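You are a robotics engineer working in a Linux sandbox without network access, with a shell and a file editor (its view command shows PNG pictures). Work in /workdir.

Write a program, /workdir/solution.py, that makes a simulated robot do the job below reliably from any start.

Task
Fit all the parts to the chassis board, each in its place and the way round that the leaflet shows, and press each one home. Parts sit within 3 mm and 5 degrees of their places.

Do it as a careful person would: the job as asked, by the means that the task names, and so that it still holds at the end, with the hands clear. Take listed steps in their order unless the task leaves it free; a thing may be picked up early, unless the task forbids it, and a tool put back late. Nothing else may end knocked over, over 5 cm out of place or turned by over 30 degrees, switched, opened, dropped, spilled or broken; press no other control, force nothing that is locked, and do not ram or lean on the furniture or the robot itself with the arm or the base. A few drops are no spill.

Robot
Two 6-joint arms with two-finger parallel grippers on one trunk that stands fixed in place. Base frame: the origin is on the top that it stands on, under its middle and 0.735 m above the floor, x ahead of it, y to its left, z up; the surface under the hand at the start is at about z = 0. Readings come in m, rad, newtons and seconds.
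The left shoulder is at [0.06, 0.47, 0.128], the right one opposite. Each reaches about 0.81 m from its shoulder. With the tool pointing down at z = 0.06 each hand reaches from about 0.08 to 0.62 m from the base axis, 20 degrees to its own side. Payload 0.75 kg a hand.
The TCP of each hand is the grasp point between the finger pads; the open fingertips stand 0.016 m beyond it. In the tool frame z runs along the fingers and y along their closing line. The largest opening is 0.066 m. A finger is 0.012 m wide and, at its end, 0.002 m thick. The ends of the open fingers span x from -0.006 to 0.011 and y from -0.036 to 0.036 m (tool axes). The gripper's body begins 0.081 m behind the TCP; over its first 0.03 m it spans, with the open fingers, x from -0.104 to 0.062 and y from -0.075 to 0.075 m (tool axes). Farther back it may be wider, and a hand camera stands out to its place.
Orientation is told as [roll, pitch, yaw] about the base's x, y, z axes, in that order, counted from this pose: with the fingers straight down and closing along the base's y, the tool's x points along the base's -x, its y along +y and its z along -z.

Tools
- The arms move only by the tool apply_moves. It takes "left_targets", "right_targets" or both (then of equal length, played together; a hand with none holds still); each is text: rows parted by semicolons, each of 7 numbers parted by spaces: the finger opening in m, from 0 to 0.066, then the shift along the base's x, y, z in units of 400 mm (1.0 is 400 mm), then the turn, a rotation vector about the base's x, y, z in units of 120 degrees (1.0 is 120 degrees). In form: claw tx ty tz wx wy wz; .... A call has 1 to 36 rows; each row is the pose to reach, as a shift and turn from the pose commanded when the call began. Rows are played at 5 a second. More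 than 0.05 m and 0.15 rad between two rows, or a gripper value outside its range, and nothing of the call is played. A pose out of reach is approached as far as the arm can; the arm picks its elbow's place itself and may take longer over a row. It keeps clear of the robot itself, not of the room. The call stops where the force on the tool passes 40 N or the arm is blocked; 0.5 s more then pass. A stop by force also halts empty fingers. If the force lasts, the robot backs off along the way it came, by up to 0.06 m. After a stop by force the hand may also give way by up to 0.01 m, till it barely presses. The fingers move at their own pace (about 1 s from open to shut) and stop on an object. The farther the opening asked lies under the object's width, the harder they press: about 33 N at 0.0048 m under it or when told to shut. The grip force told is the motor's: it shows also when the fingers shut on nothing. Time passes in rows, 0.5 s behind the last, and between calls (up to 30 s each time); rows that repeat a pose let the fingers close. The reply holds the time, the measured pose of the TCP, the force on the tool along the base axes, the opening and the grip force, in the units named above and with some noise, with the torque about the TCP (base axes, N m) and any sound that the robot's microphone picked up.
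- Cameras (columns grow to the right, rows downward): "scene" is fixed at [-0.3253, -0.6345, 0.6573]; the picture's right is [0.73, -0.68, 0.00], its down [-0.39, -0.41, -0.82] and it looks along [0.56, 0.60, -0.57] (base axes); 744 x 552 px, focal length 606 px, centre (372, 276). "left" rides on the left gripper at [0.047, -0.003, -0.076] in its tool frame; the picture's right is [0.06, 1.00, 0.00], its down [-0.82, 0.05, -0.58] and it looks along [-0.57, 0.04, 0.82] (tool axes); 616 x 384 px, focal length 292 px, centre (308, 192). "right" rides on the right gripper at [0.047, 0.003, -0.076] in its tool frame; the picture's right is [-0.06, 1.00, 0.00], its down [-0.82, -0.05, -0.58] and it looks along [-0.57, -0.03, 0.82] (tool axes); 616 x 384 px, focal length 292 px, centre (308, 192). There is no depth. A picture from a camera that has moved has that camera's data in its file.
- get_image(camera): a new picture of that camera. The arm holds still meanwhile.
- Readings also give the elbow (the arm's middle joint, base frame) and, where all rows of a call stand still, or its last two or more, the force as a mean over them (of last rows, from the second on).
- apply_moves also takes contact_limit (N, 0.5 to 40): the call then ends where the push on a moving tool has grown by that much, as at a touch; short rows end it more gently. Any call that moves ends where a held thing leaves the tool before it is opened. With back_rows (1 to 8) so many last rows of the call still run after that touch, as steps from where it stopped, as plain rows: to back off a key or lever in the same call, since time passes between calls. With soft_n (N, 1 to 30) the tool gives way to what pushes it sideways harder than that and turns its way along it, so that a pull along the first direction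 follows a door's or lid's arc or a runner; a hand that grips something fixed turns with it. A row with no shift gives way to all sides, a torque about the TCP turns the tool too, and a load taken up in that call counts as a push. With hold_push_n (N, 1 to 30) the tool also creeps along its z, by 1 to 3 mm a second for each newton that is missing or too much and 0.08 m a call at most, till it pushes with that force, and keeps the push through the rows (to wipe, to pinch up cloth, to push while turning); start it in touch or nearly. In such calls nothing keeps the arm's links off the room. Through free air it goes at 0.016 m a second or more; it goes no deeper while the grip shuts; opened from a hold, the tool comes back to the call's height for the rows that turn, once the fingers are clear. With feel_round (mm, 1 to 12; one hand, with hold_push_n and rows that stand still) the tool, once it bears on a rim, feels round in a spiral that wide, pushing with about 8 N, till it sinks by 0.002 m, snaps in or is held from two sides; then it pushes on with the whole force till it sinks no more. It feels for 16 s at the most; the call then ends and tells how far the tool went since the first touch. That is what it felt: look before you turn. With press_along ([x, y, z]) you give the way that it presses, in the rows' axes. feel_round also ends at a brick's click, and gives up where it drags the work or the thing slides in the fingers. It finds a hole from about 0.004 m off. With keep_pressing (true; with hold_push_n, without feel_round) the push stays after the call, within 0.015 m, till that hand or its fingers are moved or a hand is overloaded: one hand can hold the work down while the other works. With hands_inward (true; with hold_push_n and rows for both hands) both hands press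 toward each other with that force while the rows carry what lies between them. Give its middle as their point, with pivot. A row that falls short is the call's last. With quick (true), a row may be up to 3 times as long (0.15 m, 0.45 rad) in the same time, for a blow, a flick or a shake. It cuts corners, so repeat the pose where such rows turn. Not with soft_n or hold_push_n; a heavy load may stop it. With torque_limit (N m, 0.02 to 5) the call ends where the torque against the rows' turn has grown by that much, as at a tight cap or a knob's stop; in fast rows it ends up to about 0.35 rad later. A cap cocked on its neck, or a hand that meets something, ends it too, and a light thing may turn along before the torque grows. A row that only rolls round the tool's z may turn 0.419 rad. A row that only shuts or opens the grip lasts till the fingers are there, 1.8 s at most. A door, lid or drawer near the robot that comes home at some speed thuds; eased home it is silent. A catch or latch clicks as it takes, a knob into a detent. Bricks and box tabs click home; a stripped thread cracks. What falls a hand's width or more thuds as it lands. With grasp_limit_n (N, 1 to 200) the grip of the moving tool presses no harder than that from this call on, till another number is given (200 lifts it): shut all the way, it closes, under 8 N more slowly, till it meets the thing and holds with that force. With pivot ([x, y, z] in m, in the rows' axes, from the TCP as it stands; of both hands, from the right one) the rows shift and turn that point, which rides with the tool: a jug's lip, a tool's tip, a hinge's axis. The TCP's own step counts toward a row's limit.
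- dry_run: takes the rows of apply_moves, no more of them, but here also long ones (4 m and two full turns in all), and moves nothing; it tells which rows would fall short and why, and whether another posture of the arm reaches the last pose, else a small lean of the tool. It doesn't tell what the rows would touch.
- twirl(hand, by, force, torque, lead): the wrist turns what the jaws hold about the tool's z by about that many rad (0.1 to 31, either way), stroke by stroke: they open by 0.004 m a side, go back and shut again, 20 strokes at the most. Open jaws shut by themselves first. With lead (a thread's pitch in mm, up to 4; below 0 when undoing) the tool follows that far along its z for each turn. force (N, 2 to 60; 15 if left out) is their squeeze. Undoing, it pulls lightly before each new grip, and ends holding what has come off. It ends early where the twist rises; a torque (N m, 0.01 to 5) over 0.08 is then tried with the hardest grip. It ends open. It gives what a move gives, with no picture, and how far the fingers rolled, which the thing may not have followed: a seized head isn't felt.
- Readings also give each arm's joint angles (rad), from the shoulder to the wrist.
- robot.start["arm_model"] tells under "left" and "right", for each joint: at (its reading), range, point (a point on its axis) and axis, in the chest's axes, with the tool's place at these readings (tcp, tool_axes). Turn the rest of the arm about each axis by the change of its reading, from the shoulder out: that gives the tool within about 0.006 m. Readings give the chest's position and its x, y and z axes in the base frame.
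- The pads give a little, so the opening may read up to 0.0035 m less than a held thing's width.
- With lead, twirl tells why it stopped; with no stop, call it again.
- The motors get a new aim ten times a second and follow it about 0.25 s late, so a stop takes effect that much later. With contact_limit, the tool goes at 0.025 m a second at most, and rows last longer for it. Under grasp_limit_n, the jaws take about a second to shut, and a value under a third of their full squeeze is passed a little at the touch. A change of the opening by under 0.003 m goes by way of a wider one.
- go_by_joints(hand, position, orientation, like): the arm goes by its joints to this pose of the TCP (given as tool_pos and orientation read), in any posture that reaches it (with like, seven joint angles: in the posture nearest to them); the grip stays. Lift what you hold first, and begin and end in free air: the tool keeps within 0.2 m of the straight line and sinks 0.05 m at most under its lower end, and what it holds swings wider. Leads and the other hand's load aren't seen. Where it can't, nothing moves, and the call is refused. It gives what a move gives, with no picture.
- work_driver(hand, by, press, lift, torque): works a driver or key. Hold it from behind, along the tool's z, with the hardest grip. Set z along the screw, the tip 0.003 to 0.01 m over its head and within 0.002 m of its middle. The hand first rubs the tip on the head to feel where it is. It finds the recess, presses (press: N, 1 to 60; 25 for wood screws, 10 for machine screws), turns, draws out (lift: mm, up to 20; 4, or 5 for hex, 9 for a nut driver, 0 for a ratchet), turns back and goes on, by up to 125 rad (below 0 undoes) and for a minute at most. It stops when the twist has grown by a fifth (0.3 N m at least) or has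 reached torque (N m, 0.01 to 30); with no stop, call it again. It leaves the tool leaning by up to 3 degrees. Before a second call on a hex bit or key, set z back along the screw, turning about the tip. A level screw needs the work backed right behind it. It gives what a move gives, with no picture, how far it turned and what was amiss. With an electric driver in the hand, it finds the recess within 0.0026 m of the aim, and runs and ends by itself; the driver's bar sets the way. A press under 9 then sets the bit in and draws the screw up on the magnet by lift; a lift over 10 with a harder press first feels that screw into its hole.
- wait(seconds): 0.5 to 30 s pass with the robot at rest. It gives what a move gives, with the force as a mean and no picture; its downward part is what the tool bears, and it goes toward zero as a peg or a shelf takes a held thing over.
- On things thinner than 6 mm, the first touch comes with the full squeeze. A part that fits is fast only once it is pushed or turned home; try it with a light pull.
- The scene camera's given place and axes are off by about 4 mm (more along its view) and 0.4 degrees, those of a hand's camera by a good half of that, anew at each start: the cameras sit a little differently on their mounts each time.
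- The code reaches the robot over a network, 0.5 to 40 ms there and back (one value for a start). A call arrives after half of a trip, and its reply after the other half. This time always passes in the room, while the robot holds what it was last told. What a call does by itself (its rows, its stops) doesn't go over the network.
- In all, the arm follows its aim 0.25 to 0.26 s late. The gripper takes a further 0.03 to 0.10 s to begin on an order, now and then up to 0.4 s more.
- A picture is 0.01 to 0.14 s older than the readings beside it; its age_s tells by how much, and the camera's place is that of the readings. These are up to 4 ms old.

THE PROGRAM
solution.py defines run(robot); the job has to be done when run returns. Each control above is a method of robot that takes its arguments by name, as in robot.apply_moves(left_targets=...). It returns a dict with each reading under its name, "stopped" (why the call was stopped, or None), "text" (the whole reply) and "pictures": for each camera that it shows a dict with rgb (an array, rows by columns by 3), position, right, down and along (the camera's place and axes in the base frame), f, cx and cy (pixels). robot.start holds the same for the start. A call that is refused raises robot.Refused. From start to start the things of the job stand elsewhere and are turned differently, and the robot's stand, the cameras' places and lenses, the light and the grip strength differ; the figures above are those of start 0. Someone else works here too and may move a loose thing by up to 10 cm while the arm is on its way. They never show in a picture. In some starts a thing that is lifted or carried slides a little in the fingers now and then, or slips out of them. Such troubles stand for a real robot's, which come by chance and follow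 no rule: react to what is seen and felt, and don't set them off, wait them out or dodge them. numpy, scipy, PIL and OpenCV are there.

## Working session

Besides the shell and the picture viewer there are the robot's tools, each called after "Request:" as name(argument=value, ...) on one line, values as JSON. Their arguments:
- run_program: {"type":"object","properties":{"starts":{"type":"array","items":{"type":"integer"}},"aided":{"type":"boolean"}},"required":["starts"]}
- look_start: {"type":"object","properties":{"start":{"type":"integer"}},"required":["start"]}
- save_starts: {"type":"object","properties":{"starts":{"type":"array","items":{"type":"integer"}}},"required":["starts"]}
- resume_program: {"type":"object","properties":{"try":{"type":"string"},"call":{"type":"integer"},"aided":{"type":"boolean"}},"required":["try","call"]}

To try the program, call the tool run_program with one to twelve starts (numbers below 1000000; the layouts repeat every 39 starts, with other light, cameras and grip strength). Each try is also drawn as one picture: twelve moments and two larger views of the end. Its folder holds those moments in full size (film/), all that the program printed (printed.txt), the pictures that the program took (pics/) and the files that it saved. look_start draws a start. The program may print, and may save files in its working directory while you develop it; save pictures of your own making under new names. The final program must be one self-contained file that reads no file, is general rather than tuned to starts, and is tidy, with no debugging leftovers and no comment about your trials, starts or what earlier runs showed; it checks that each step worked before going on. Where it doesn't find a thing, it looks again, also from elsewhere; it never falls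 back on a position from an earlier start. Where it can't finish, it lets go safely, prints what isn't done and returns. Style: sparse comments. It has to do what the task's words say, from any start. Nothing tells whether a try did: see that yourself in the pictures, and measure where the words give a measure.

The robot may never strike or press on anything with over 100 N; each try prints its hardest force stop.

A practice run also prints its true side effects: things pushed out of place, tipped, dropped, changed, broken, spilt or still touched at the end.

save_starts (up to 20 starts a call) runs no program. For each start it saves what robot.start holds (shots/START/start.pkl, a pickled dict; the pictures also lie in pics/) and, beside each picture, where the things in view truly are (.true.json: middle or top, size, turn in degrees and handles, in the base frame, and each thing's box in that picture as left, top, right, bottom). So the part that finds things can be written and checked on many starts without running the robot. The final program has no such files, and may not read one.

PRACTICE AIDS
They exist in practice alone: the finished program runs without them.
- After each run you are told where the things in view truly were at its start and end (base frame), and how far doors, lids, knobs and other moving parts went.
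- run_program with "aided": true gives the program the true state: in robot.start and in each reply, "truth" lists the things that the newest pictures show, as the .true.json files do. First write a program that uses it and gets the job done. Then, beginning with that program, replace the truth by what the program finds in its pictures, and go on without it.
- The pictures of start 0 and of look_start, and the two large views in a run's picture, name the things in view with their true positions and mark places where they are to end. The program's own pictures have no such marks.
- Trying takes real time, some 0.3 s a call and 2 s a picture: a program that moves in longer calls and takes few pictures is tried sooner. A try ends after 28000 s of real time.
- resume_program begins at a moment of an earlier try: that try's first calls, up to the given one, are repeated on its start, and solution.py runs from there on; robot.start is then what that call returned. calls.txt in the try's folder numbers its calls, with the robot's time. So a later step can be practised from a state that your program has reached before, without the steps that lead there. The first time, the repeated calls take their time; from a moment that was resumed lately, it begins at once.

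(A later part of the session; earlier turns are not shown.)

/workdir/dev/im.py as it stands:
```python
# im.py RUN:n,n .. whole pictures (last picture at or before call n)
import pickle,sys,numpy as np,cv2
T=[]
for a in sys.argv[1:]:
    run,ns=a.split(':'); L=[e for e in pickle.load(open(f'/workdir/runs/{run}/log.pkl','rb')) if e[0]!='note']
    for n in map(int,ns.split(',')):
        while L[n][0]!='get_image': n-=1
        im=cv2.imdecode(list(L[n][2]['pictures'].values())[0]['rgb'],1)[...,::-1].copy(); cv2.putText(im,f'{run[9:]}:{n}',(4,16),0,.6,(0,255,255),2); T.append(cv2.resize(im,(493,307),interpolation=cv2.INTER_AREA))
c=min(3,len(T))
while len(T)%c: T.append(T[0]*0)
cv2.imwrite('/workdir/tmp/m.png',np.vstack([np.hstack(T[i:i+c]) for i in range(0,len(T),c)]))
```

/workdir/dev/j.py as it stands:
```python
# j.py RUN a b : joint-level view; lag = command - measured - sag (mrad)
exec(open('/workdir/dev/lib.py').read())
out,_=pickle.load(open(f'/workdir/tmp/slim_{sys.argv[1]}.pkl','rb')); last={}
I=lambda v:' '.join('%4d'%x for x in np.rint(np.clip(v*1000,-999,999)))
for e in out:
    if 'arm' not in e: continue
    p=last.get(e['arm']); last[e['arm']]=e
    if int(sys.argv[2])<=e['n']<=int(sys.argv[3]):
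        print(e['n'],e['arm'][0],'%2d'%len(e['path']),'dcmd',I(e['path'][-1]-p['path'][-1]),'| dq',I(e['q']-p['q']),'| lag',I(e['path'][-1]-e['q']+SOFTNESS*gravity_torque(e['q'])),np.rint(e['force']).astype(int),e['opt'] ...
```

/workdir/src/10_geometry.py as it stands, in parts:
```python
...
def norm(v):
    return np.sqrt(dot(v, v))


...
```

View /workdir/tmp/b.png

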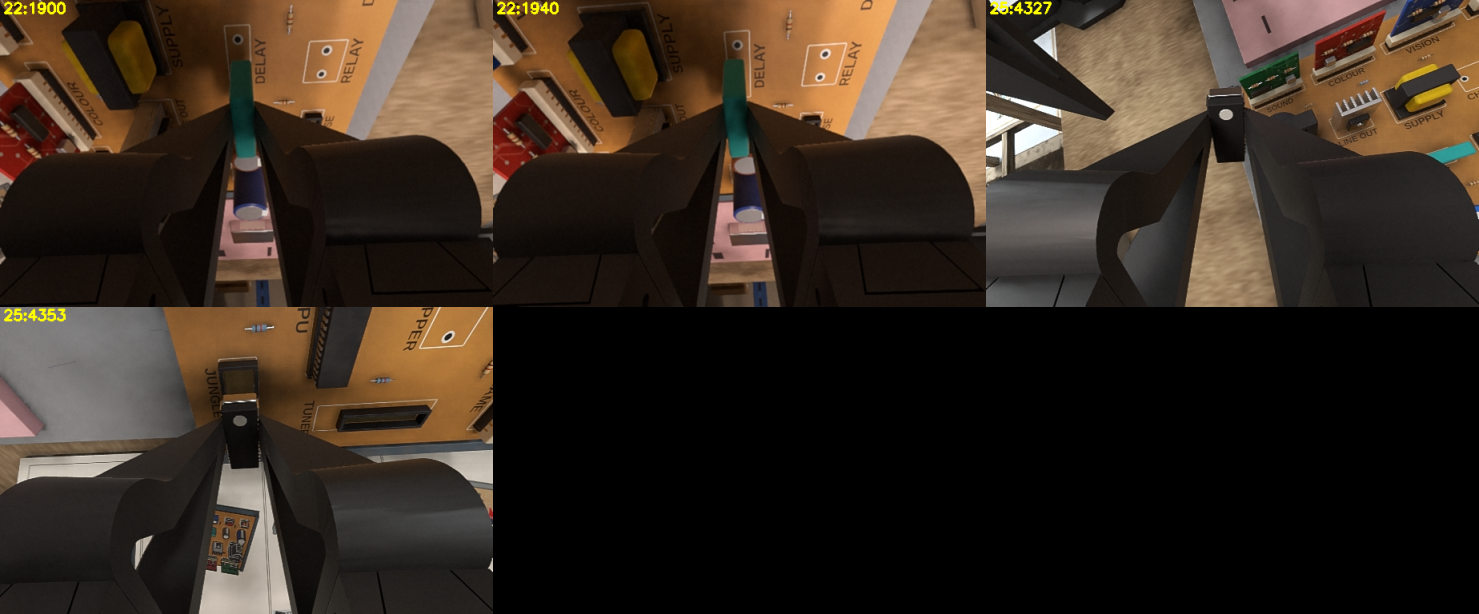

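```bash
cd /workdir && for s in 4 6 10 17 18 22 23 25 28; do echo -n "$s: "; grep "heard" runs/015_start$s/dbg.txt | sed "s/^\[\([0-9]*\)\].*'heard': \(.*\)}/\1\2/" | grep -v "[0-9]'snap'$" | tr '\n' ' '; echo; done; grep -h "\] check" runs/015_start6/dbg.txt | cut -c1-110 | head -18;  grep -h "\] check\|\] board" runs/015_start22/dbg.txt | cut -c1-130 | grep "card\|board"; awk -F'[][]' '$2>1700' runs/015_start6/dbg.txt | grep -v "\] check" | cut -c1-150 | head -24; python3 dev/im.py 015_start22:479,560,640,720,780,822
```

```text
4: 
6: 1839'pop' 1921'pop' 
10: 
17: 
18: 
22: 553'pop' 
23: 721'thud' 2434'pop' 
25: 
28: 
[1822] check green card [ -1.72   1.13  -0.19  -1.79 -45.44  -2.15] 0.51 0.26
[1822] check red card [  0.7    0.61   0.49 -11.05  14.48   8.1 ] 0.54 0.34
[1822] check blue card [ -0.13   0.33   0.54 -14.2  -15.11  11.08] 0.57 0.27
[1822] check yellow card [ -0.2    0.62   0.21 -25.67  -1.29  -1.06] 0.53 0.34
[1822] check flyback transformer [ 0.3   0.62  1.41  0.73 22.84 -3.34] 0.5 0.24
[1822] check silver heat sink [ -0.62   0.41  -0.85  33.42 -23.99 -33.19] 0.48 0.24
[1822] check yellow transformer [ 0.75  0.78  0.04  5.25  5.72 -8.71] 0.55 0.55
[1822] check gold heat sink [  0.5    0.81  -0.79  32.26 -20.3   12.97] 0.48 0.16
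[1822] check tuner [ 0.5   0.66 -1.03 13.66 -5.91  9.2 ] 0.27 0.26
[1822] check blue capacitor [  0.87   0.11   1.23  25.02 -13.42  -0.38] 0.59 0.44
[1822] check brown capacitor [-0.38  0.41 -0.15 21.61 -6.03 -7.41] 0.4 0.29
[1822] check delay line [-0.7   0.16 -0.36 -2.81 16.06  1.26] 0.53 0.53
[1822] check long chip [  0.11   0.17  -0.33 -25.9  -12.84  -9.39] 0.42 0.36
[1822] check mains choke [-0.53  0.62 -1.47  5.17 -6.02  3.32] 0.74 0.74
[1822] check fuse carrier [  0.77   0.25  -1.89 -58.22  -1.38  -5.17] 0.38 0.38
[1822] check relay [  0.45   0.03  -0.26 -20.28 -15.38  -1.39] 0.51 0.51
[1822] check thermistor [  0.7    0.25  -0.37  13.83 -43.04   3.43] 0.66 0.66
[1822] check short chip [ -1.07  -0.71   4.84 -14.89 127.86  -1.4 ] 0.42 0.32
[570] board [ 0.11  0.25 -0.    0.    0.    1.21] (np.float64(0.8572697520510533), np.float64(18583.962400601064)) (np.float64(0.8
[570] check green card [  0.18   0.91  -0.09 -18.91   0.25   7.85] 0.52 0.25
[570] check red card [ 0.33  0.29  0.25 -7.58 -2.43  3.48] 0.49 0.25
[570] check blue card [ -0.56   0.42   0.85   1.71 -20.84  16.44] 0.59 0.26
[570] check yellow card [ -1.72  -1.16   2.59  93.56 -29.28 -42.91] -0.11 -0.14
[2514] board [ 0.49  1.14  0.    0.   -0.    0.65] (np.float64(0.443259756633586), np.float64(9816.248866755108)) (np.float64(0.80
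[2514] check green card [-0.08  0.23  0.24 -8.95  0.63 -0.56] 0.51 0.25
[2514] check red card [  0.28   0.24   0.14 -11.21  -1.14   1.88] 0.51 0.22
[2514] check blue card [ -0.72  -0.1    0.82 -24.03 -26.32  10.64] 0.53 0.24
[1701] width 14.6 for 14.0
[1714] inspect left [ 1.25 -0.19  1.53] [ 1.08  1.65 -4.07] share 0.6 lead 0.69 squint [-0.37 -0.39 -0.43] rest [0.47 0.58 0.6 ]
[1714] held cost [0.59] seat [inf] pad [-12.39  -0.59   4.63] up [-0.97  0.07 -0.23] pass 510
[1714] meeting [ 0.34 -0.08  0.13] [[-1.22  0.46 -0.18  0.49  0.59 -0.28]] [[0.67 0.21 0.16 0.72 1.   1.39]]
[1720] pre [-0.48 -0.8  -0.4 ] 0.21 share 0.77 9.57
[1723] settled 3 [4.18 2.48 0.78]
[1724] width 14.1 for 14.0
[1737] inspect right [-1.3   0.7  -1.54] [-3.46 -0.24 -0.3 ] share 0.39 lead 0.6 squint [-1.54 -0.16  0.92] rest [0.39 0.28 0.67]
[1737] held cost [0.38] seat [inf] pad [ 4.39 -0.62  5.02] up [ 0.01 -0.06 -1.  ] pass 960
[1737] meeting [0.24 0.06 0.15] [[ 0.85  0.79 -0.55  1.25  1.62 -2.46]] [[-1.58  0.57  0.66  2.2   1.74  2.45]]
[1739] no route left [-0.47 -0.36  0.46  0.03  1.43  0.22] [-1.65  0.6   0.7   2.12  1.81  2.41]
[1739] no route left [-0.47 -0.36  0.46  0.03  1.43  0.22] [-1.65  0.6   0.7   2.12  1.81  2.41]
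[1739] SETBACK there is no free way for the arm
[1749] inspect right [ 0.01 -0.17  0.48] [ 1.41  0.39 -0.06] share 0.46 lead 0.6 squint [-1.42 -0.22  0.96] rest [0.44 0.13 0.54]
[1749] held cost [0.38] seat [inf] pad [ 4.37 -0.54  5.51] up [-0.   -0.04 -1.  ] pass 960
[1749] meeting [ 0.22 -0.    0.21] [[ 1.55  0.07  0.48 -1.7   0.89  1.84]] [[-0.83  0.6   0.04 -1.71  1.71  0.86]]
[1754] pre [ 0.86 -0.37 -0.52] 0.41 share 0.49 14.02
[1758] settled 4 [1.35 1.12 1.2  0.48]
[1759] width 34.8 for 32.0
[1775] inspect left [-0.66 -0.51  0.25] [-0.46  0.31 -0.2 ] share 0.49 lead 0.65 squint [-0.4  -0.38 -0.29] rest [0.34 0.07 0.56]
[1775] held cost [0.47] seat [inf] pad [ 0.09  0.89 -3.83] up [0.   0.01 1.  ] pass 508
[1775] meeting [0.37 0.11 0.23] [[-0.49  0.49  0.38 -2.04  1.72 -1.7 ]] [[ 0.93  0.42 -0.26  0.92  0.52  1.57]]
[1780] pre [-0.72 -0.21  0.44] 0.29 share 0.27 10.29
[1783] settled 3 [1.65 1.18 0.89]
```

View /workdir/tmp/m.png

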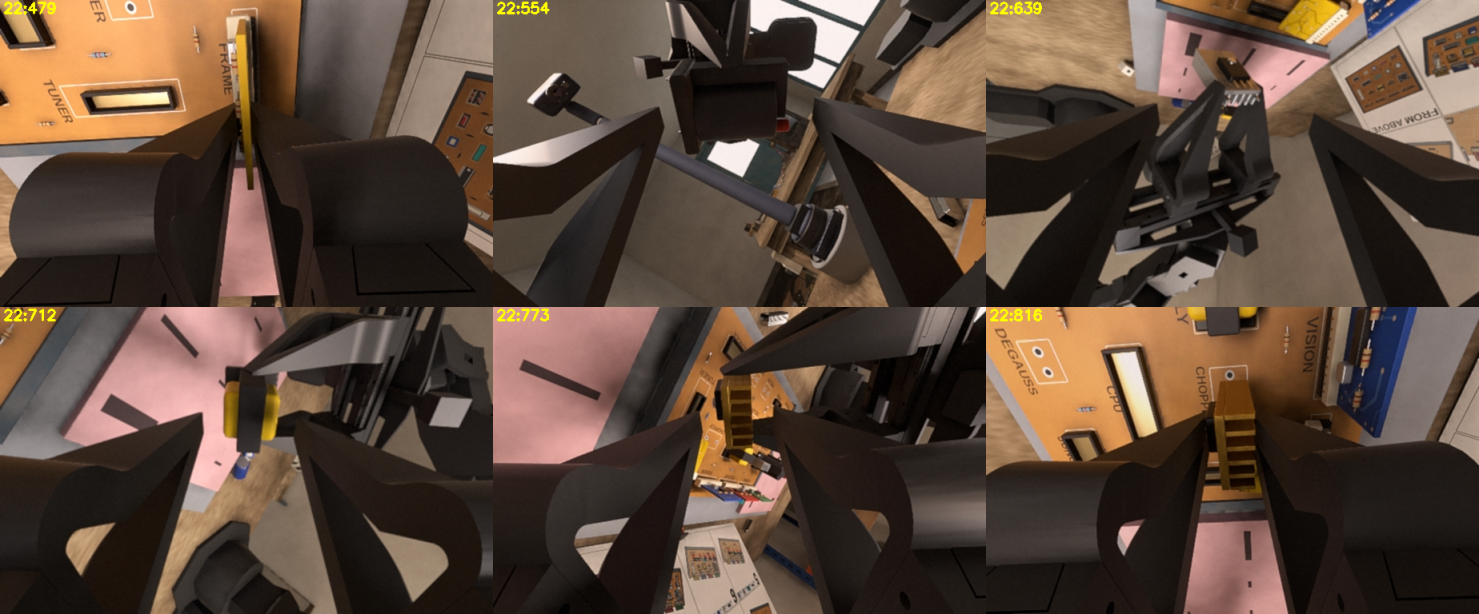

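```bash
cd /workdir && awk -F'[][]' '$2>=546 && $2<=557' runs/015_start22/dbg.txt | cut -c1-170; python3 dev/j.py 015_start22 549 556;  awk -F'[][]' '$2>1822' runs/015_start6/dbg.txt | grep "=====\|LOCATED\|SETB\|pop\|check.*\(fly\|tuner\|short\)\|inspect" | cut -c1-150;  awk -F'[][]' '$2>2400' runs/015_start23/dbg.txt | grep "=====\|LOCATED\|SETB\|pop\|inspect" | cut -c1-150; grep -h "\] check" runs/015_start*/dbg.txt | python3 -c "
import sys,re,collections,numpy as np
R=collections.defaultdict(list)
for l in sys.stdin:
    m=re.search(r'check (.*?) \[(.*?)\] (\S+) (\S+)',l); v=np.array(m[2].split(),float); R[m[1]].append((np.linalg.norm(v[:3]),float(m[3]),float(m[3])-float(m[4])))
for k,v in R.items(): v=np.array(v); print('%-20s'%k,'maxdist',np.sort(v[:,0])[-3:].round(1),'minshare',np.sort(v[:,1])[:3],'minlead',np.sort(v[:,2])[:3].round(2))"; sed -n '/^def evidence/,$p' src/35_search.py
```

```text
[547] inspect left [-0.58  0.56 -0.71] [-0.7  -0.74 -0.14] share 0.41 lead 3.73 squint [0.73 0.3  0.57] rest [0.48 0.13 0.11]
[547] held cost [0.35] seat [inf] pad [ 0.76  1.14 27.87] up [-0.97  0.    0.25] pass 606
[547] meeting [0.26 0.02 0.21] [[-1.36  0.01  0.35  1.    0.66  2.21]] [[ 0.82  0.73 -0.08  1.89  1.74  2.15]]
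[553]    reply {'heard': 'pop'}
[554] pre [0.11 0.08 0.26] 0.78 share 0.07 14.45
[557] settled 3 [1.57 1.51 0.4 ]
549 l  3 dcmd  -22  -12    9  124    8    5 | dq  -21  -10   10  122   16    7 | lag    3  -14   -6  -12   -6   27 [ 0 -3 -3]  
550 r 15 dcmd -321  325  -73  497  629  999 | dq -310  312  -74  480  620  999 | lag   -3    9  -11    2    0   12 [-3 -4  0]  
551 r 20 dcmd -206  608 -397  928  724  999 | dq -215  612 -398  918  719  999 | lag    6   11  -13   10    2    6 [-4 -4  2]  
552 r  4 dcmd   37  123 -132  187   56  104 | dq   35  125 -139  190   56  104 | lag    7   10   -5    7    2    6 [-5 -4  1]  
553 r 13 dcmd  138  -99   58   92 -120    8 | dq  138  -70   40   94 -114   11 | lag    7  -20   13    5   -4    3 [ 4  4 -2]  pop
555 r  5 dcmd   55  -29   15   49  -52    7 | dq   59  -30   15   51  -52   10 | lag    3  -20   13    3   -4    1 [ 4  4 -3]  
556 r  1 dcmd  -12   -2    2   -4    1   -8 | dq    0   -2    3    2    0   -1 | lag   -9  -20   12   -3   -3   -6 [ 3  4 -2]  
[1830] LOCATED green card [428.56  28.49  66.4 ] moved [0.64 1.12 1.55] up [0.02 0.06 1.  ] share 0.66 lead 2.83
[1839]    reply {'heard': 'pop'}
[1848] check flyback transformer [ 0.44  0.35  1.82  1.9  29.92  0.88] 0.51 0.24
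[1848] check tuner [-0.26  0.21  0.02  3.55 24.16 -0.56] 0.4 0.39
[1858] inspect left [1.74 0.14 4.68] [0.57 1.97 0.42] share 0.67 lead 2.62 squint [-0.25 -0.28 -0.18] rest [0.26 0.5  1.06]
[1873] ===== blue capacitor
[1881] LOCATED blue capacitor [322.45  34.29  55.11] moved [ 0.7  -0.16 -0.19] up [-0.01  0.01  1.  ] share 0.69 lead 1.8
[1890] ===== mains choke
[1898] LOCATED mains choke [280.58  34.36  47.87] moved [0.62 0.28 0.47] up [-0.   -0.01  1.  ] share 0.61 lead 5.53
[1898] ===== fuse carrier
[1906] LOCATED fuse carrier [280.25 -12.43  50.  ] moved [-0.12 -0.52  0.  ] up [ 0.06 -0.    1.  ] share 0.36 lead 3.8
[1906] ===== short chip
[1913] LOCATED short chip [ 282.99 -158.71   48.42] moved [-0.65 -0.81  2.32] up [-0.23  0.   -0.97] share 0.35 lead 0.0
[1921]    reply {'heard': 'pop'}
[1930] check flyback transformer [ 0.7  -0.26  2.63  3.85 39.46  3.81] 0.59 0.3
[1930] check tuner [ 0.42  0.37 -0.46  7.07  4.58  3.18] 0.41 0.37
[1942] inspect right [-0.79 -0.74  1.07] [176.45  -1.27 -30.  ] share 0.5 lead 0.35 squint [-1.45 -0.2   0.48] rest [0.21 0.8  3.1 ]
[1965] inspect left [-0.86 -1.24  1.88] [-0.14  7.21 -0.26] share 0.55 lead 0.46 squint [-0.27 -0.16 -0.35] rest [0.14 0.34 0.76]
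[1985] inspect right [-1.27  1.44  0.47] [-1.87 -0.96  0.16] share 0.44 lead 0.5 squint [-1.46 -0.23  0.53] rest [0.38 0.46 0.49]
[2420] ===== flyback transformer
[2426] LOCATED flyback transformer [408.31 198.66  65.55] moved [ 0.84 -0.08  2.15] up [-0.  0.  1.] share 0.43 lead 3.85
[2434]    reply {'heard': 'pop'}
[2456] inspect left [-0.46 -0.38  1.16] [0.75 0.53 0.04] share 0.61 lead 3.41 squint [ 1.19 -0.45  0.72] rest [0.17 0.13 1.06]
green card           maxdist [1.7 2.1 3.4] minshare [-0.2   0.51  0.51] minlead [0.03 0.12 0.2 ]
red card             maxdist [1.4 1.5 2. ] minshare [0.46 0.49 0.51] minlead [0.12 0.15 0.15]
blue card            maxdist [1.1 1.2 1.3] minshare [0.53 0.55 0.57] minlead [0.27 0.28 0.29]
yellow card          maxdist [1.4 1.4 3.3] minshare [-0.11  0.51  0.53] minlead [0.03 0.16 0.16]
flyback transformer  maxdist [2.1 2.7 2.7] minshare [0.4  0.5  0.51] minlead [0.22 0.24 0.26]
silver heat sink     maxdist [1.1 1.2 1.3] minshare [0.4  0.42 0.46] minlead [0.2  0.22 0.24]
yellow transformer   maxdist [1.1 1.1 1.3] minshare [0.54 0.55 0.55] minlead [0. 0. 0.]
gold heat sink       maxdist [1.4 1.4 1.7] minshare [0.44 0.45 0.48] minlead [0.25 0.3  0.31]
tuner                maxdist [1.2 1.3 1.4] minshare [0.27 0.3  0.4 ] minlead [0.01 0.01 0.02]
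blue capacitor       maxdist [1.6 2.  2.1] minshare [0.42 0.45 0.47] minlead [0.05 0.05 0.06]
brown capacitor      maxdist [1.2 1.6 1.9] minshare [0.38 0.4  0.43] minlead [0.01 0.07 0.08]
delay line           maxdist [1.3 1.4 1.9] minshare [0.38 0.46 0.49] minlead [0. 0. 0.]
long chip            maxdist [1.  1.  1.3] minshare [0.42 0.45 0.45] minlead [0.05 0.05 0.05]
mains choke          maxdist [1.7 1.7 2.1] minshare [0.59 0.61 0.62] minlead [0. 0. 0.]
fuse carrier         maxdist [1.  1.6 2.1] minshare [0.37 0.38 0.38] minlead [0. 0. 0.]
relay                maxdist [1.2 1.5 1.8] minshare [0.46 0.48 0.51] minlead [0. 0. 0.]
thermistor           maxdist [1.2 1.3 3.6] minshare [0.44 0.53 0.6 ] minlead [0. 0. 0.]
short chip           maxdist [2.9 5.  5.7] minshare [0.4  0.41 0.42] minlead [0.01 0.04 0.08]
def evidence(part, T, view):
    """How well the view bears the pose out, and the most that it could."""
    point, _, offset, strength, length, _ = view.find_edges(part, T, 1.5)
    M = inv(view.camera) @ T
    length = length * apply(M, point)[:, 2] / FOCAL
    face, area, material = part.visible_faces(inv(M)[:3, 3])
    local = apply(M, face)
    area = area * view.sees(local)
    tints, background = sample(view.tints, pixels(local)), sample(view.background, pixels(local))
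    faces = sum(area[material == m] @ colour_vote(tints, background, m)[material == m] for m in np.unique(material))
    edges = length @ (strength * np.exp(-0.5 * (offset / 1.2) ** 2) - 0.25)
    return np.array([merit(part, edges, faces), merit(part, 0.75 * length.sum(), area.sum())])


def pose_gap(part, A, B):
    twins = (B, B @ HALF_TURN) if part.symmetric else (B,)
    turned = np.min([angle_between(A, twin) for twin in twins], 0)
    return norm(at(A, part.centre) - at(B, part.centre)) / part.radius + turned


def distinct_poses(part, poses, scores, count, gap):
    chosen, scores = [], np.array(scores, float)
    while len(chosen) < count and scores.max() > -np.inf:
        chosen.append(scores.argmax())
        scores[pose_gap(part, poses, poses[chosen[-1]]) < gap] = -np.inf
    return chosen


def descend(part, crops, poses, levels, count):
    R, centre = poses[:, :3, :3], at(poses, part.centre)
    damping = np.diag([1, 1, 1] + [0.2 * part.radius ** 2] * 3) * 0.01 * count
    for level in levels:
        _, H, g = map(sum, zip(*[crop.look_up(R, centre, count, level) for crop in crops]))
        step = 1.4 * np.linalg.solve(H + damping, g)[..., 0]
        R, centre = rotation(step[:, 3:]) @ R, centre + step[:, :3]
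    return pose(R, centre - R @ part.centre), sum(crop.look_up(R, centre, count, 0)[0] for crop in crops)


def rough_poses(part, views, centre, doubt, count=8):
    crops = [Crop(view, part, centre, part.radius + doubt) for view in views]
    attitudes = ATTITUDES[np.arange(len(ATTITUDES)) % 16 < (8 if part.symmetric else 16)]
    poses, scores = descend(part, crops, pose(attitudes, centre - attitudes @ part.centre), (0, 0, 1, 1), 24)
    poses, scores = descend(part, crops, poses[distinct_poses(part, poses, scores, 160, 0.2)], (1, 1, 2, 2), 48)
    best = poses[distinct_poses(part, poses, scores, 30, 0.25)]
    spins = np.r_[about(part.body_centre, pose(QUARTER_TURNS)), pose(turn(2, np.arange(0.4, 6, 0.4)))]
    poses = np.r_[best, (best[:3, None] @ spins).reshape(-1, 4, 4)]
    poses, scores = descend(part, crops, poses, (1, 2, 2, 2), 96)
    chosen = distinct_poses(part, poses, scores, count, 0.3)
    return poses[chosen], scores[chosen] / len(views)


def assess(part, T, views, reaches):
    """Refines a pose; returns it with the evidence for it and the most that there could be."""
    T, _, shifts = fit_edges(part, T, views, reaches, spread(0.01, 0.3))
    return T, *np.mean([evidence(part, T, view.nudged(offset)) for view, offset in zip(views, shifts)], 0)


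@lru_cache(None)
def lookalikes(part):
    """Turns that leave the bulk of the part in place."""
    spins = pose(turn(2, np.arange(6) * np.pi / 3))
    turns = about(part.body_centre, np.r_[pose(QUARTER_TURNS), spins, spins @ pose(turn(0, np.pi))])
    misfit = np.array([np.percentile(part.distance(apply(T, part.faces[0])), 80) for T in turns])
    return np.array([turns[k] for k in distinct_poses(part, turns, -misfit, 99, 0.6) if misfit[k] < 1.5 * MM])


def recognise(part, views, centre, doubt, hints=(), favour=lambda T: 0):
    """The part's likeliest pose, the share of the evidence that it has and its lead over other poses."""
    fits, scores, tried = [], [], []
    starts, reaches = (*rough_poses(part, views, centre, doubt, 5)[0], *hints), (3, 2, 1.5, 1)
    for _ in range(3):
        for start in starts:
            fits.append(assess(part, start, views, reaches))
            scores.append(fits[-1][1] + favour(fits[-1][0]))
        best, *rivals = distinct_poses(part, np.array([fit[0] for fit in fits]), scores, 2, 0.5)
        T, found, most = fits[best]
        if any(pose_gap(part, T, old) < 0.05 for old in tried):
            break
        tried.append(T)
        starts, reaches = T @ lookalikes(part), (2, 1.5, 1)
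    return T, found / (most + 0.1), scores[best] - max([scores[k] for k in rivals], default=0)
```

```bash
cd /workdir
for s in 6 10 18 22 23 25 28; do awk -v s=$s '/=====/{p=$3" "$4} /held cost/{k=0} /\] peck/{k++} /\] slides/{sl=$0} /SETBACK it has slid/{f=1} f&&/\] inspect/{sub(/share.*/,""); print s,p,"pecks",k,sl,"=>",$0; f=0}' runs/015_start$s/dbg.txt; done | tr -s ' '; grep -h -B3 "no longer\|slipped" runs/015_start{6,22,23,28}/dbg.txt | cut -c1-150
```

```text
6 green card pecks 1 [343] slides 4.5 0.55 4.5 0.55 => [354] inspect left [ 0.14 -0.02 -1.73] [ 0.36 -5.6 -0.22] 
6 red card pecks 0 [401] slides 1.37 0.54 7.28 0.65 => [412] inspect right [ 6.43 -0.06 5.39] [-1.25 2.71 0.27] 
6 red card pecks 0 [418] slides 2.64 0.6 3.5 0.63 => [429] inspect right [0.11 0.02 0.13] [ 0.09 -0.11 -0.19] 
6 red card pecks 0 [435] slides 2.64 0.46 3.29 0.63 => [446] inspect right [-1.52 0.05 -0.37] [-0.04 0.09 -0.07] 
6 blue card pecks 0 [494] slides 1.13 0.6 3.47 0.65 => [505] inspect left [-0. 0.11 0.26] [-0.2 -0.03 -0.28] 
6 flyback transformer pecks 0 [616] slides 2.88 0.19 5.67 0.4 => [627] inspect right [-4.68 -0.13 2.46] [ 1.05 1.29 -2.05] 
6 yellow transformer pecks 0 [805] slides 3.27 0.71 3.84 0.73 => [816] inspect right [1.6 0.01 2.39] [ 0.5 2.32 -0.09] 
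6 tuner pecks 0 [1000] slides 4.44 0.7 7.23 0.71 => [1011] inspect right [-2.82 -0.18 4.74] [0.5 3.71 0.07] 
10 red card pecks 0 [347] slides 3.89 0.47 4.54 0.53 => [358] inspect right [-0.06 -0.03 0.06] [0. 0.28 0.09] 
18 long chip pecks 0 [990] slides 1.01 0.59 3.21 0.91 => [1001] inspect right [ 0.06 -0.06 -0.08] [ 0.79 -0.59 -0.05] 
18 long chip pecks 1 [1020] slides 4.34 0.59 4.16 0.59 => [1031] inspect right [-1.06 -0.5 -0.03] [ 2.93 -6.81 -1.08] 
18 long chip pecks 1 [1048] slides 4.02 0.53 3.93 0.53 => [1059] inspect right [-0.5 -0.17 -1.14] [ 1.32 -6.03 0.88] 
22 green card pecks 0 [255] slides 3.3 0.5 6.78 0.5 => [266] inspect left [ 0.07 -0.07 -0.15] [0.04 0.08 0.01] 
22 yellow card pecks 1 [422] slides 2.48 0.55 4.7 0.64 => [433] inspect right [ 2.61 0.01 -0.52] [ 0.06 6.9 -0.25] 
22 yellow card pecks 1 [2610] slides 4.42 0.55 7.81 0.56 => [2621] inspect right [-0.25 -0. -1.43] [-0.37 -3.9 -0.03] 
23 flyback transformer pecks 0 [629] slides 3.74 0.51 6.49 0.56 => [641] inspect left [-5.79 0.87 6.66] [3.09 2.91 5.65] 
23 blue capacitor pecks 0 [1775] slides 1.56 0.43 3.6 0.51 => [1786] inspect left [ 0.78 -0.11 4.07] [-0.12 1.49 13.21] 
25 red card pecks 0 [333] slides 0.34 0.64 5.52 0.75 => [344] inspect right [ 0.03 -0.11 -0.08] [-0.06 -0.21 -0.05] 
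25 fuse carrier pecks 1 [3837] slides 1.68 0.58 4.06 0.72 => [3848] inspect left [ 0.78 -0.06 -1.82] [-54.67 1.11 170.92] 
28 green card pecks 0 [265] slides 1.17 0.53 6.98 0.73 => [276] inspect left [ 1.67 -0.02 7.67] [-0.02 3.04 -0.04] 
28 blue card pecks 1 [393] slides 5.11 0.71 3.27 0.72 => [404] inspect left [-1.98 0.2 0.93] [-0.78 -2.95 -0.24] 
28 blue card pecks 0 [409] slides 2.01 0.66 4.71 0.76 => [420] inspect left [0.33 0.09 1.13] [-0.22 -1.75 0.46] 
[680] settled 5 [1.12 2.35 2.31 1.76 1.02]
[681] width 26.9 for 28.0
[682]    reply {'stopped': 'stopped in row 8 (right hand): the held thing left the tool; the commanded pose is now the measured one'}
[683] SETBACK it slipped out of the fingers
--
[1556] LOCATED short chip [420.55 357.35   8.79] moved [1.02 0.45 0.26] up [-0.07 -0.02  1.  ] share 0.8 lead 1.2
[1556] pick left 9.25 pad [0.23 0.   7.7 ] spare 14.0
[1559] pre [0.1  0.18 0.09] 0.02 share -0.69 10.65
[1560] SETBACK it is no longer where it was
--
[495] LOCATED flyback transformer [524.33 506.15  20.  ] moved [-0.37 -0.54  0.21] up [ 0.88  0.47 -0.03] share 0.62 lead 2.95
[495] pick left 8.52 pad [ 0.6  -0.26 28.12] spare 14.0
[498] pre [-0.05 -0.22 -0.2 ] 0.22 share -0.53 16.92
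[499] SETBACK it is no longer where it was
--
[713] width 45.6 for 32.0
[715] SETBACK the fingers did not get hold of it
[721]    reply {'stopped': 'stopped in row 9 (left hand): the held thing left the tool; the commanded pose is now the measured one', 'heard': 'thud'}
[722] SETBACK it slipped out of the fingers
--
[1307] settled 7 [3.72 1.34 1.64 2.97 3.23 3.1  1.52]
[1308] width 41.6 for 42.0
[1310]    reply {'stopped': 'stopped in row 11 (right hand): the held thing left the tool; the commanded pose is now the measured one'}
[1311] SETBACK it slipped out of the fingers
--
[1352] LOCATED thermistor [ 497.98 -481.37    9.72] moved [ 0.19  0.11 -0.11] up [-0.12 -0.99 -0.01] share 0.64 lead 1.96
[1352] pick right 3.58 pad [0.   0.23 5.75] spare 14.0
[1355] pre [-0.24  0.37 -0.01] 0.05 share -0.6 14.36
[1356] SETBACK it is no longer where it was
```

```bash
cd /workdir && cat dev/ed.py; cat dev/t9.py | head -30; sed -n '/^def tip_over/,/^def inspect/p' runs/013_start14/solution.py | head -40; cat dev/x3.py dev/aid.py
```

```text
class F:
    def __init__(s,n):
        import glob; s.p=glob.glob(f'/workdir/src/{n}*.py')[0]; s.s=open(s.p).read()
    def sub(s,a,b):
        assert s.s.count(a)==1,(s.s.count(a),a); s.s=s.s.replace(a,b); open(s.p,'w').write(s.s)
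    def cut(s,a,b,new):
        i=s.s.index(a); j=s.s.index(b,i+1) if b else len(s.s); s.s=s.s[:i]+new+s.s[j:]; open(s.p,'w').write(s.s)
exec(open('/workdir/dev/replay.py').read())
from multiprocessing import Pool
ALL=pickle.load(open('/workdir/tmp/poses.pkl','rb')); R=pickle.load(open('/workdir/tmp/room.pkl','rb'))
if not os.path.exists('/workdir/tmp/chassis.pkl'): pickle.dump({s:load8(s)[0] for s in STARTS},open('/workdir/tmp/chassis.pkl','wb'))
CH=pickle.load(open('/workdir/tmp/chassis.pkl','rb'))
def job(i):
    part=PARTS[i]
    out=part.name[:14].ljust(14); tt=[]
    for s in STARTS[1:]:
        b=Bench(Fake(pickle.load(open(f'/workdir/shots/{s}/start.pkl','rb')))); b.chassis=CH[s]; b.mat=R[s]; b.leaflet=R[s]@shift([0,.163,0]); b.keep_out=[]
        i=PARTS.index(part); b.fitted=PARTS[:i]; b.loose={p:ALL[s][p.name] for p in PARTS[i:] if p.name in ALL[s]}
        if part not in b.loose: out+=' '*22; continue
        t=time.time(); th=b.scenery(part)+BOUNDS; plan=Plan(b.arms,part,b.chassis,th); c,arm,k,sp=plan.pick(b.loose[part],th); tt.append(time.time()-t); g=plan.grips
        if arm is None: out+=(' NONE(%s %s)'%([int((plan.final[a]<99).sum()) for a in b.arms],[int((pick_costs(a,g,b.loose[part],.006,th)<99).sum()) for a in b.arms])).replace(', ',',').ljust(22); continue
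        txt='%s%.0f'%(arm.name[0],np.degrees(np.arccos(-(g.poses[k,:3,:3]@b.loose[part][2,:3])[2])))+('!' if sp<.01 else '')
        for _ in range(4):
            _,i,j=plan.onward(arm,g[[k]],np.zeros(1),min(40,plan.final[arm][k]))
            if i is None: break
            arm=b.other(arm); k=j; txt+='>'
        out+=(' %4.1f %s%s%s%.0f'%(c,txt,arm.name[0],'xyz'[abs(g.poses[k,1,:3]).argmax()],np.degrees(np.arccos(-g.poses[k,2,2].clip(-1,1))))).ljust(22)
    return out+' t%.0f'%max(tt)
if __name__=='__main__':
    print(STARTS[1:])
    for l in Pool(2).imap(job,range(18)): print(l,flush=True)
def tip_over(bench, arm):
    """Levers pins out of the foam by tipping the part over its lower edge, which holds the foam down."""
    T, base = arm.tool @ arm.grip, arm.part.corners[abs(arm.part.corners[:, 2]) < 0.5 * MM]
    options = []
    for way in turn(2, np.arange(8) * np.pi / 4)[..., 0]:
        edge, pins = (base @ way).max(), (arm.part.corners[arm.part.corners[:, 2] < -MM] @ way).max()
        angles = np.linspace(0, min(0.9, np.arctan2(0.006, edge - pins) + 0.15), 16)
        tools = T @ about(edge * way, pose(rotation(angles[:, None] * np.cross(UP, way)))) @ inv(arm.grip)
        free = hand_gaps(tools, np.full(16, arm.width), bench.obstacles(arm)) > -MM
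        free = np.cumprod(free & (joint_room(arm.joints_for(tools)) > 0)) > 0
        options.append((3 * free.mean() + abs(arm.grip[1, :3] @ way) - angles[-1] + abs(way).max(), tools[free]))
    tools = max(options, key=lambda option: option[0])[1]
    dbg('tip over', len(tools), [round(option[0], 1) for option in options])
    if len(tools):
        bench.trace(arm, [tools[0]] * 3 + list(tools), arm.strain(-7 * UP, arm.grip[:3, 3]))


def pick_up(bench, arm, part, grip, width, spare):
    bench.park(bench.other(arm))
    before = grasp(bench, arm, part, bench.loose[part], grip, width, spare)
    T = bench.loose.pop(part)
    stuck = part.pinned and T[2, 2] > 0.9 and T[2, 3] < bench.ground(T[:3, 3]) + 0.003
    if stuck:
        tip_over(bench, arm)
    bench.glide(arm, bench.stand_off(arm, arm.tool, UP), 0.005)
    if stuck:
        after = bench.shoot(arm).view(bench.scenery() + arm.load())
        dbg('foam', edge_support(MAT, bench.mat, [before]), edge_support(MAT, bench.mat, [after]))


def inspect(bench, arm):

def true_centre(b,part):
    tr=truth()
    if part.name not in tr: raise Setback('no truth')
    return np.array(tr[part.name]['centre'])+b.off
def locate(b,part):
    c=true_centre(b,part); b.loose.pop(part,None)
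    b.keep_out=[(Model([cylinder('unknown',2,(0,0),p.radius*750,p.radius*550)]),shift(true_centre(b,p))) for p in PARTS if p.name in truth() and p not in b.loose and p not in b.fitted]
    shots=close_ups(b,c,part.radius,[],3)
    if norm(true_centre(b,part)-c)>.008: dbg('truth moved'); return locate(b,part)
    b.keep_out=[k for k in b.keep_out if norm(k[1][:3,3]-c)>1e-6]
    V=[s.view(b.scenery(part)) for s in shots]; T,share,lead=recognise(part,V,c,.014); b.loose[part]=T; b.sureness[part]=lead
    note('pic',tag='loc',part=part.name,T=T,cam=V[-1].camera); dbg('LOCATED',part.name,at(T,part.centre)/MM,'up',T[:3,2],'share',share,'lead',lead)
def run(robot):
    b=Bench(robot)
    shots=find_bearings(b); note('cal',e=[a.errors for a in b.arms],ch=b.chassis,mat=b.mat,leaflet=b.leaflet)
    tr=truth(); b.off=np.r_[at(b.chassis,CHASSIS.centre)[:2]-tr['chassis board']['centre'][:2],0]
    rng=np.random.default_rng(int(abs(robot.start['left_tool_pos'][0])*1e4)+SEED)
    todo=[p for p in PARTS if p.name in tr]; key=[rng.random()-2*(p.pinned and .016<tr[p.name]['foot_top_z'][0]<.019 and tr[p.name].get('tilt',0)<8)+.25*('card' in p.name) for p in todo]; todo=[todo[i] for i in sorted(np.argsort(key)[:COUNT])]
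    for part in todo:
        dbg('=====',part.name); fit(b,part); print(part.name,part in b.fitted)
    for arm in b.arms: b.park(arm)
SEED,COUNT=0,6
WAYS=(('press','press','feel_round'),('feel_round','press','press'))

TRUE_NAMES={'green module card':'green card','red module card':'red card','blue module card':'blue card','yellow module card':'yellow card','tuner can':'tuner','large blue capacitor':'blue capacitor','small brown capacitor':'brown capacitor','blue relay':'relay','white thermistor':'thermistor'}
PART={p.name:p for p in PARTS}
def truth():
    out={}
    for e in LOG:
        if e[0]!='note':
            t=e[2].get('truth') or []
            for th in (t['things'] if isinstance(t,dict) else t): out[TRUE_NAMES.get(th['name'],th['name'])]=th
    return out
```

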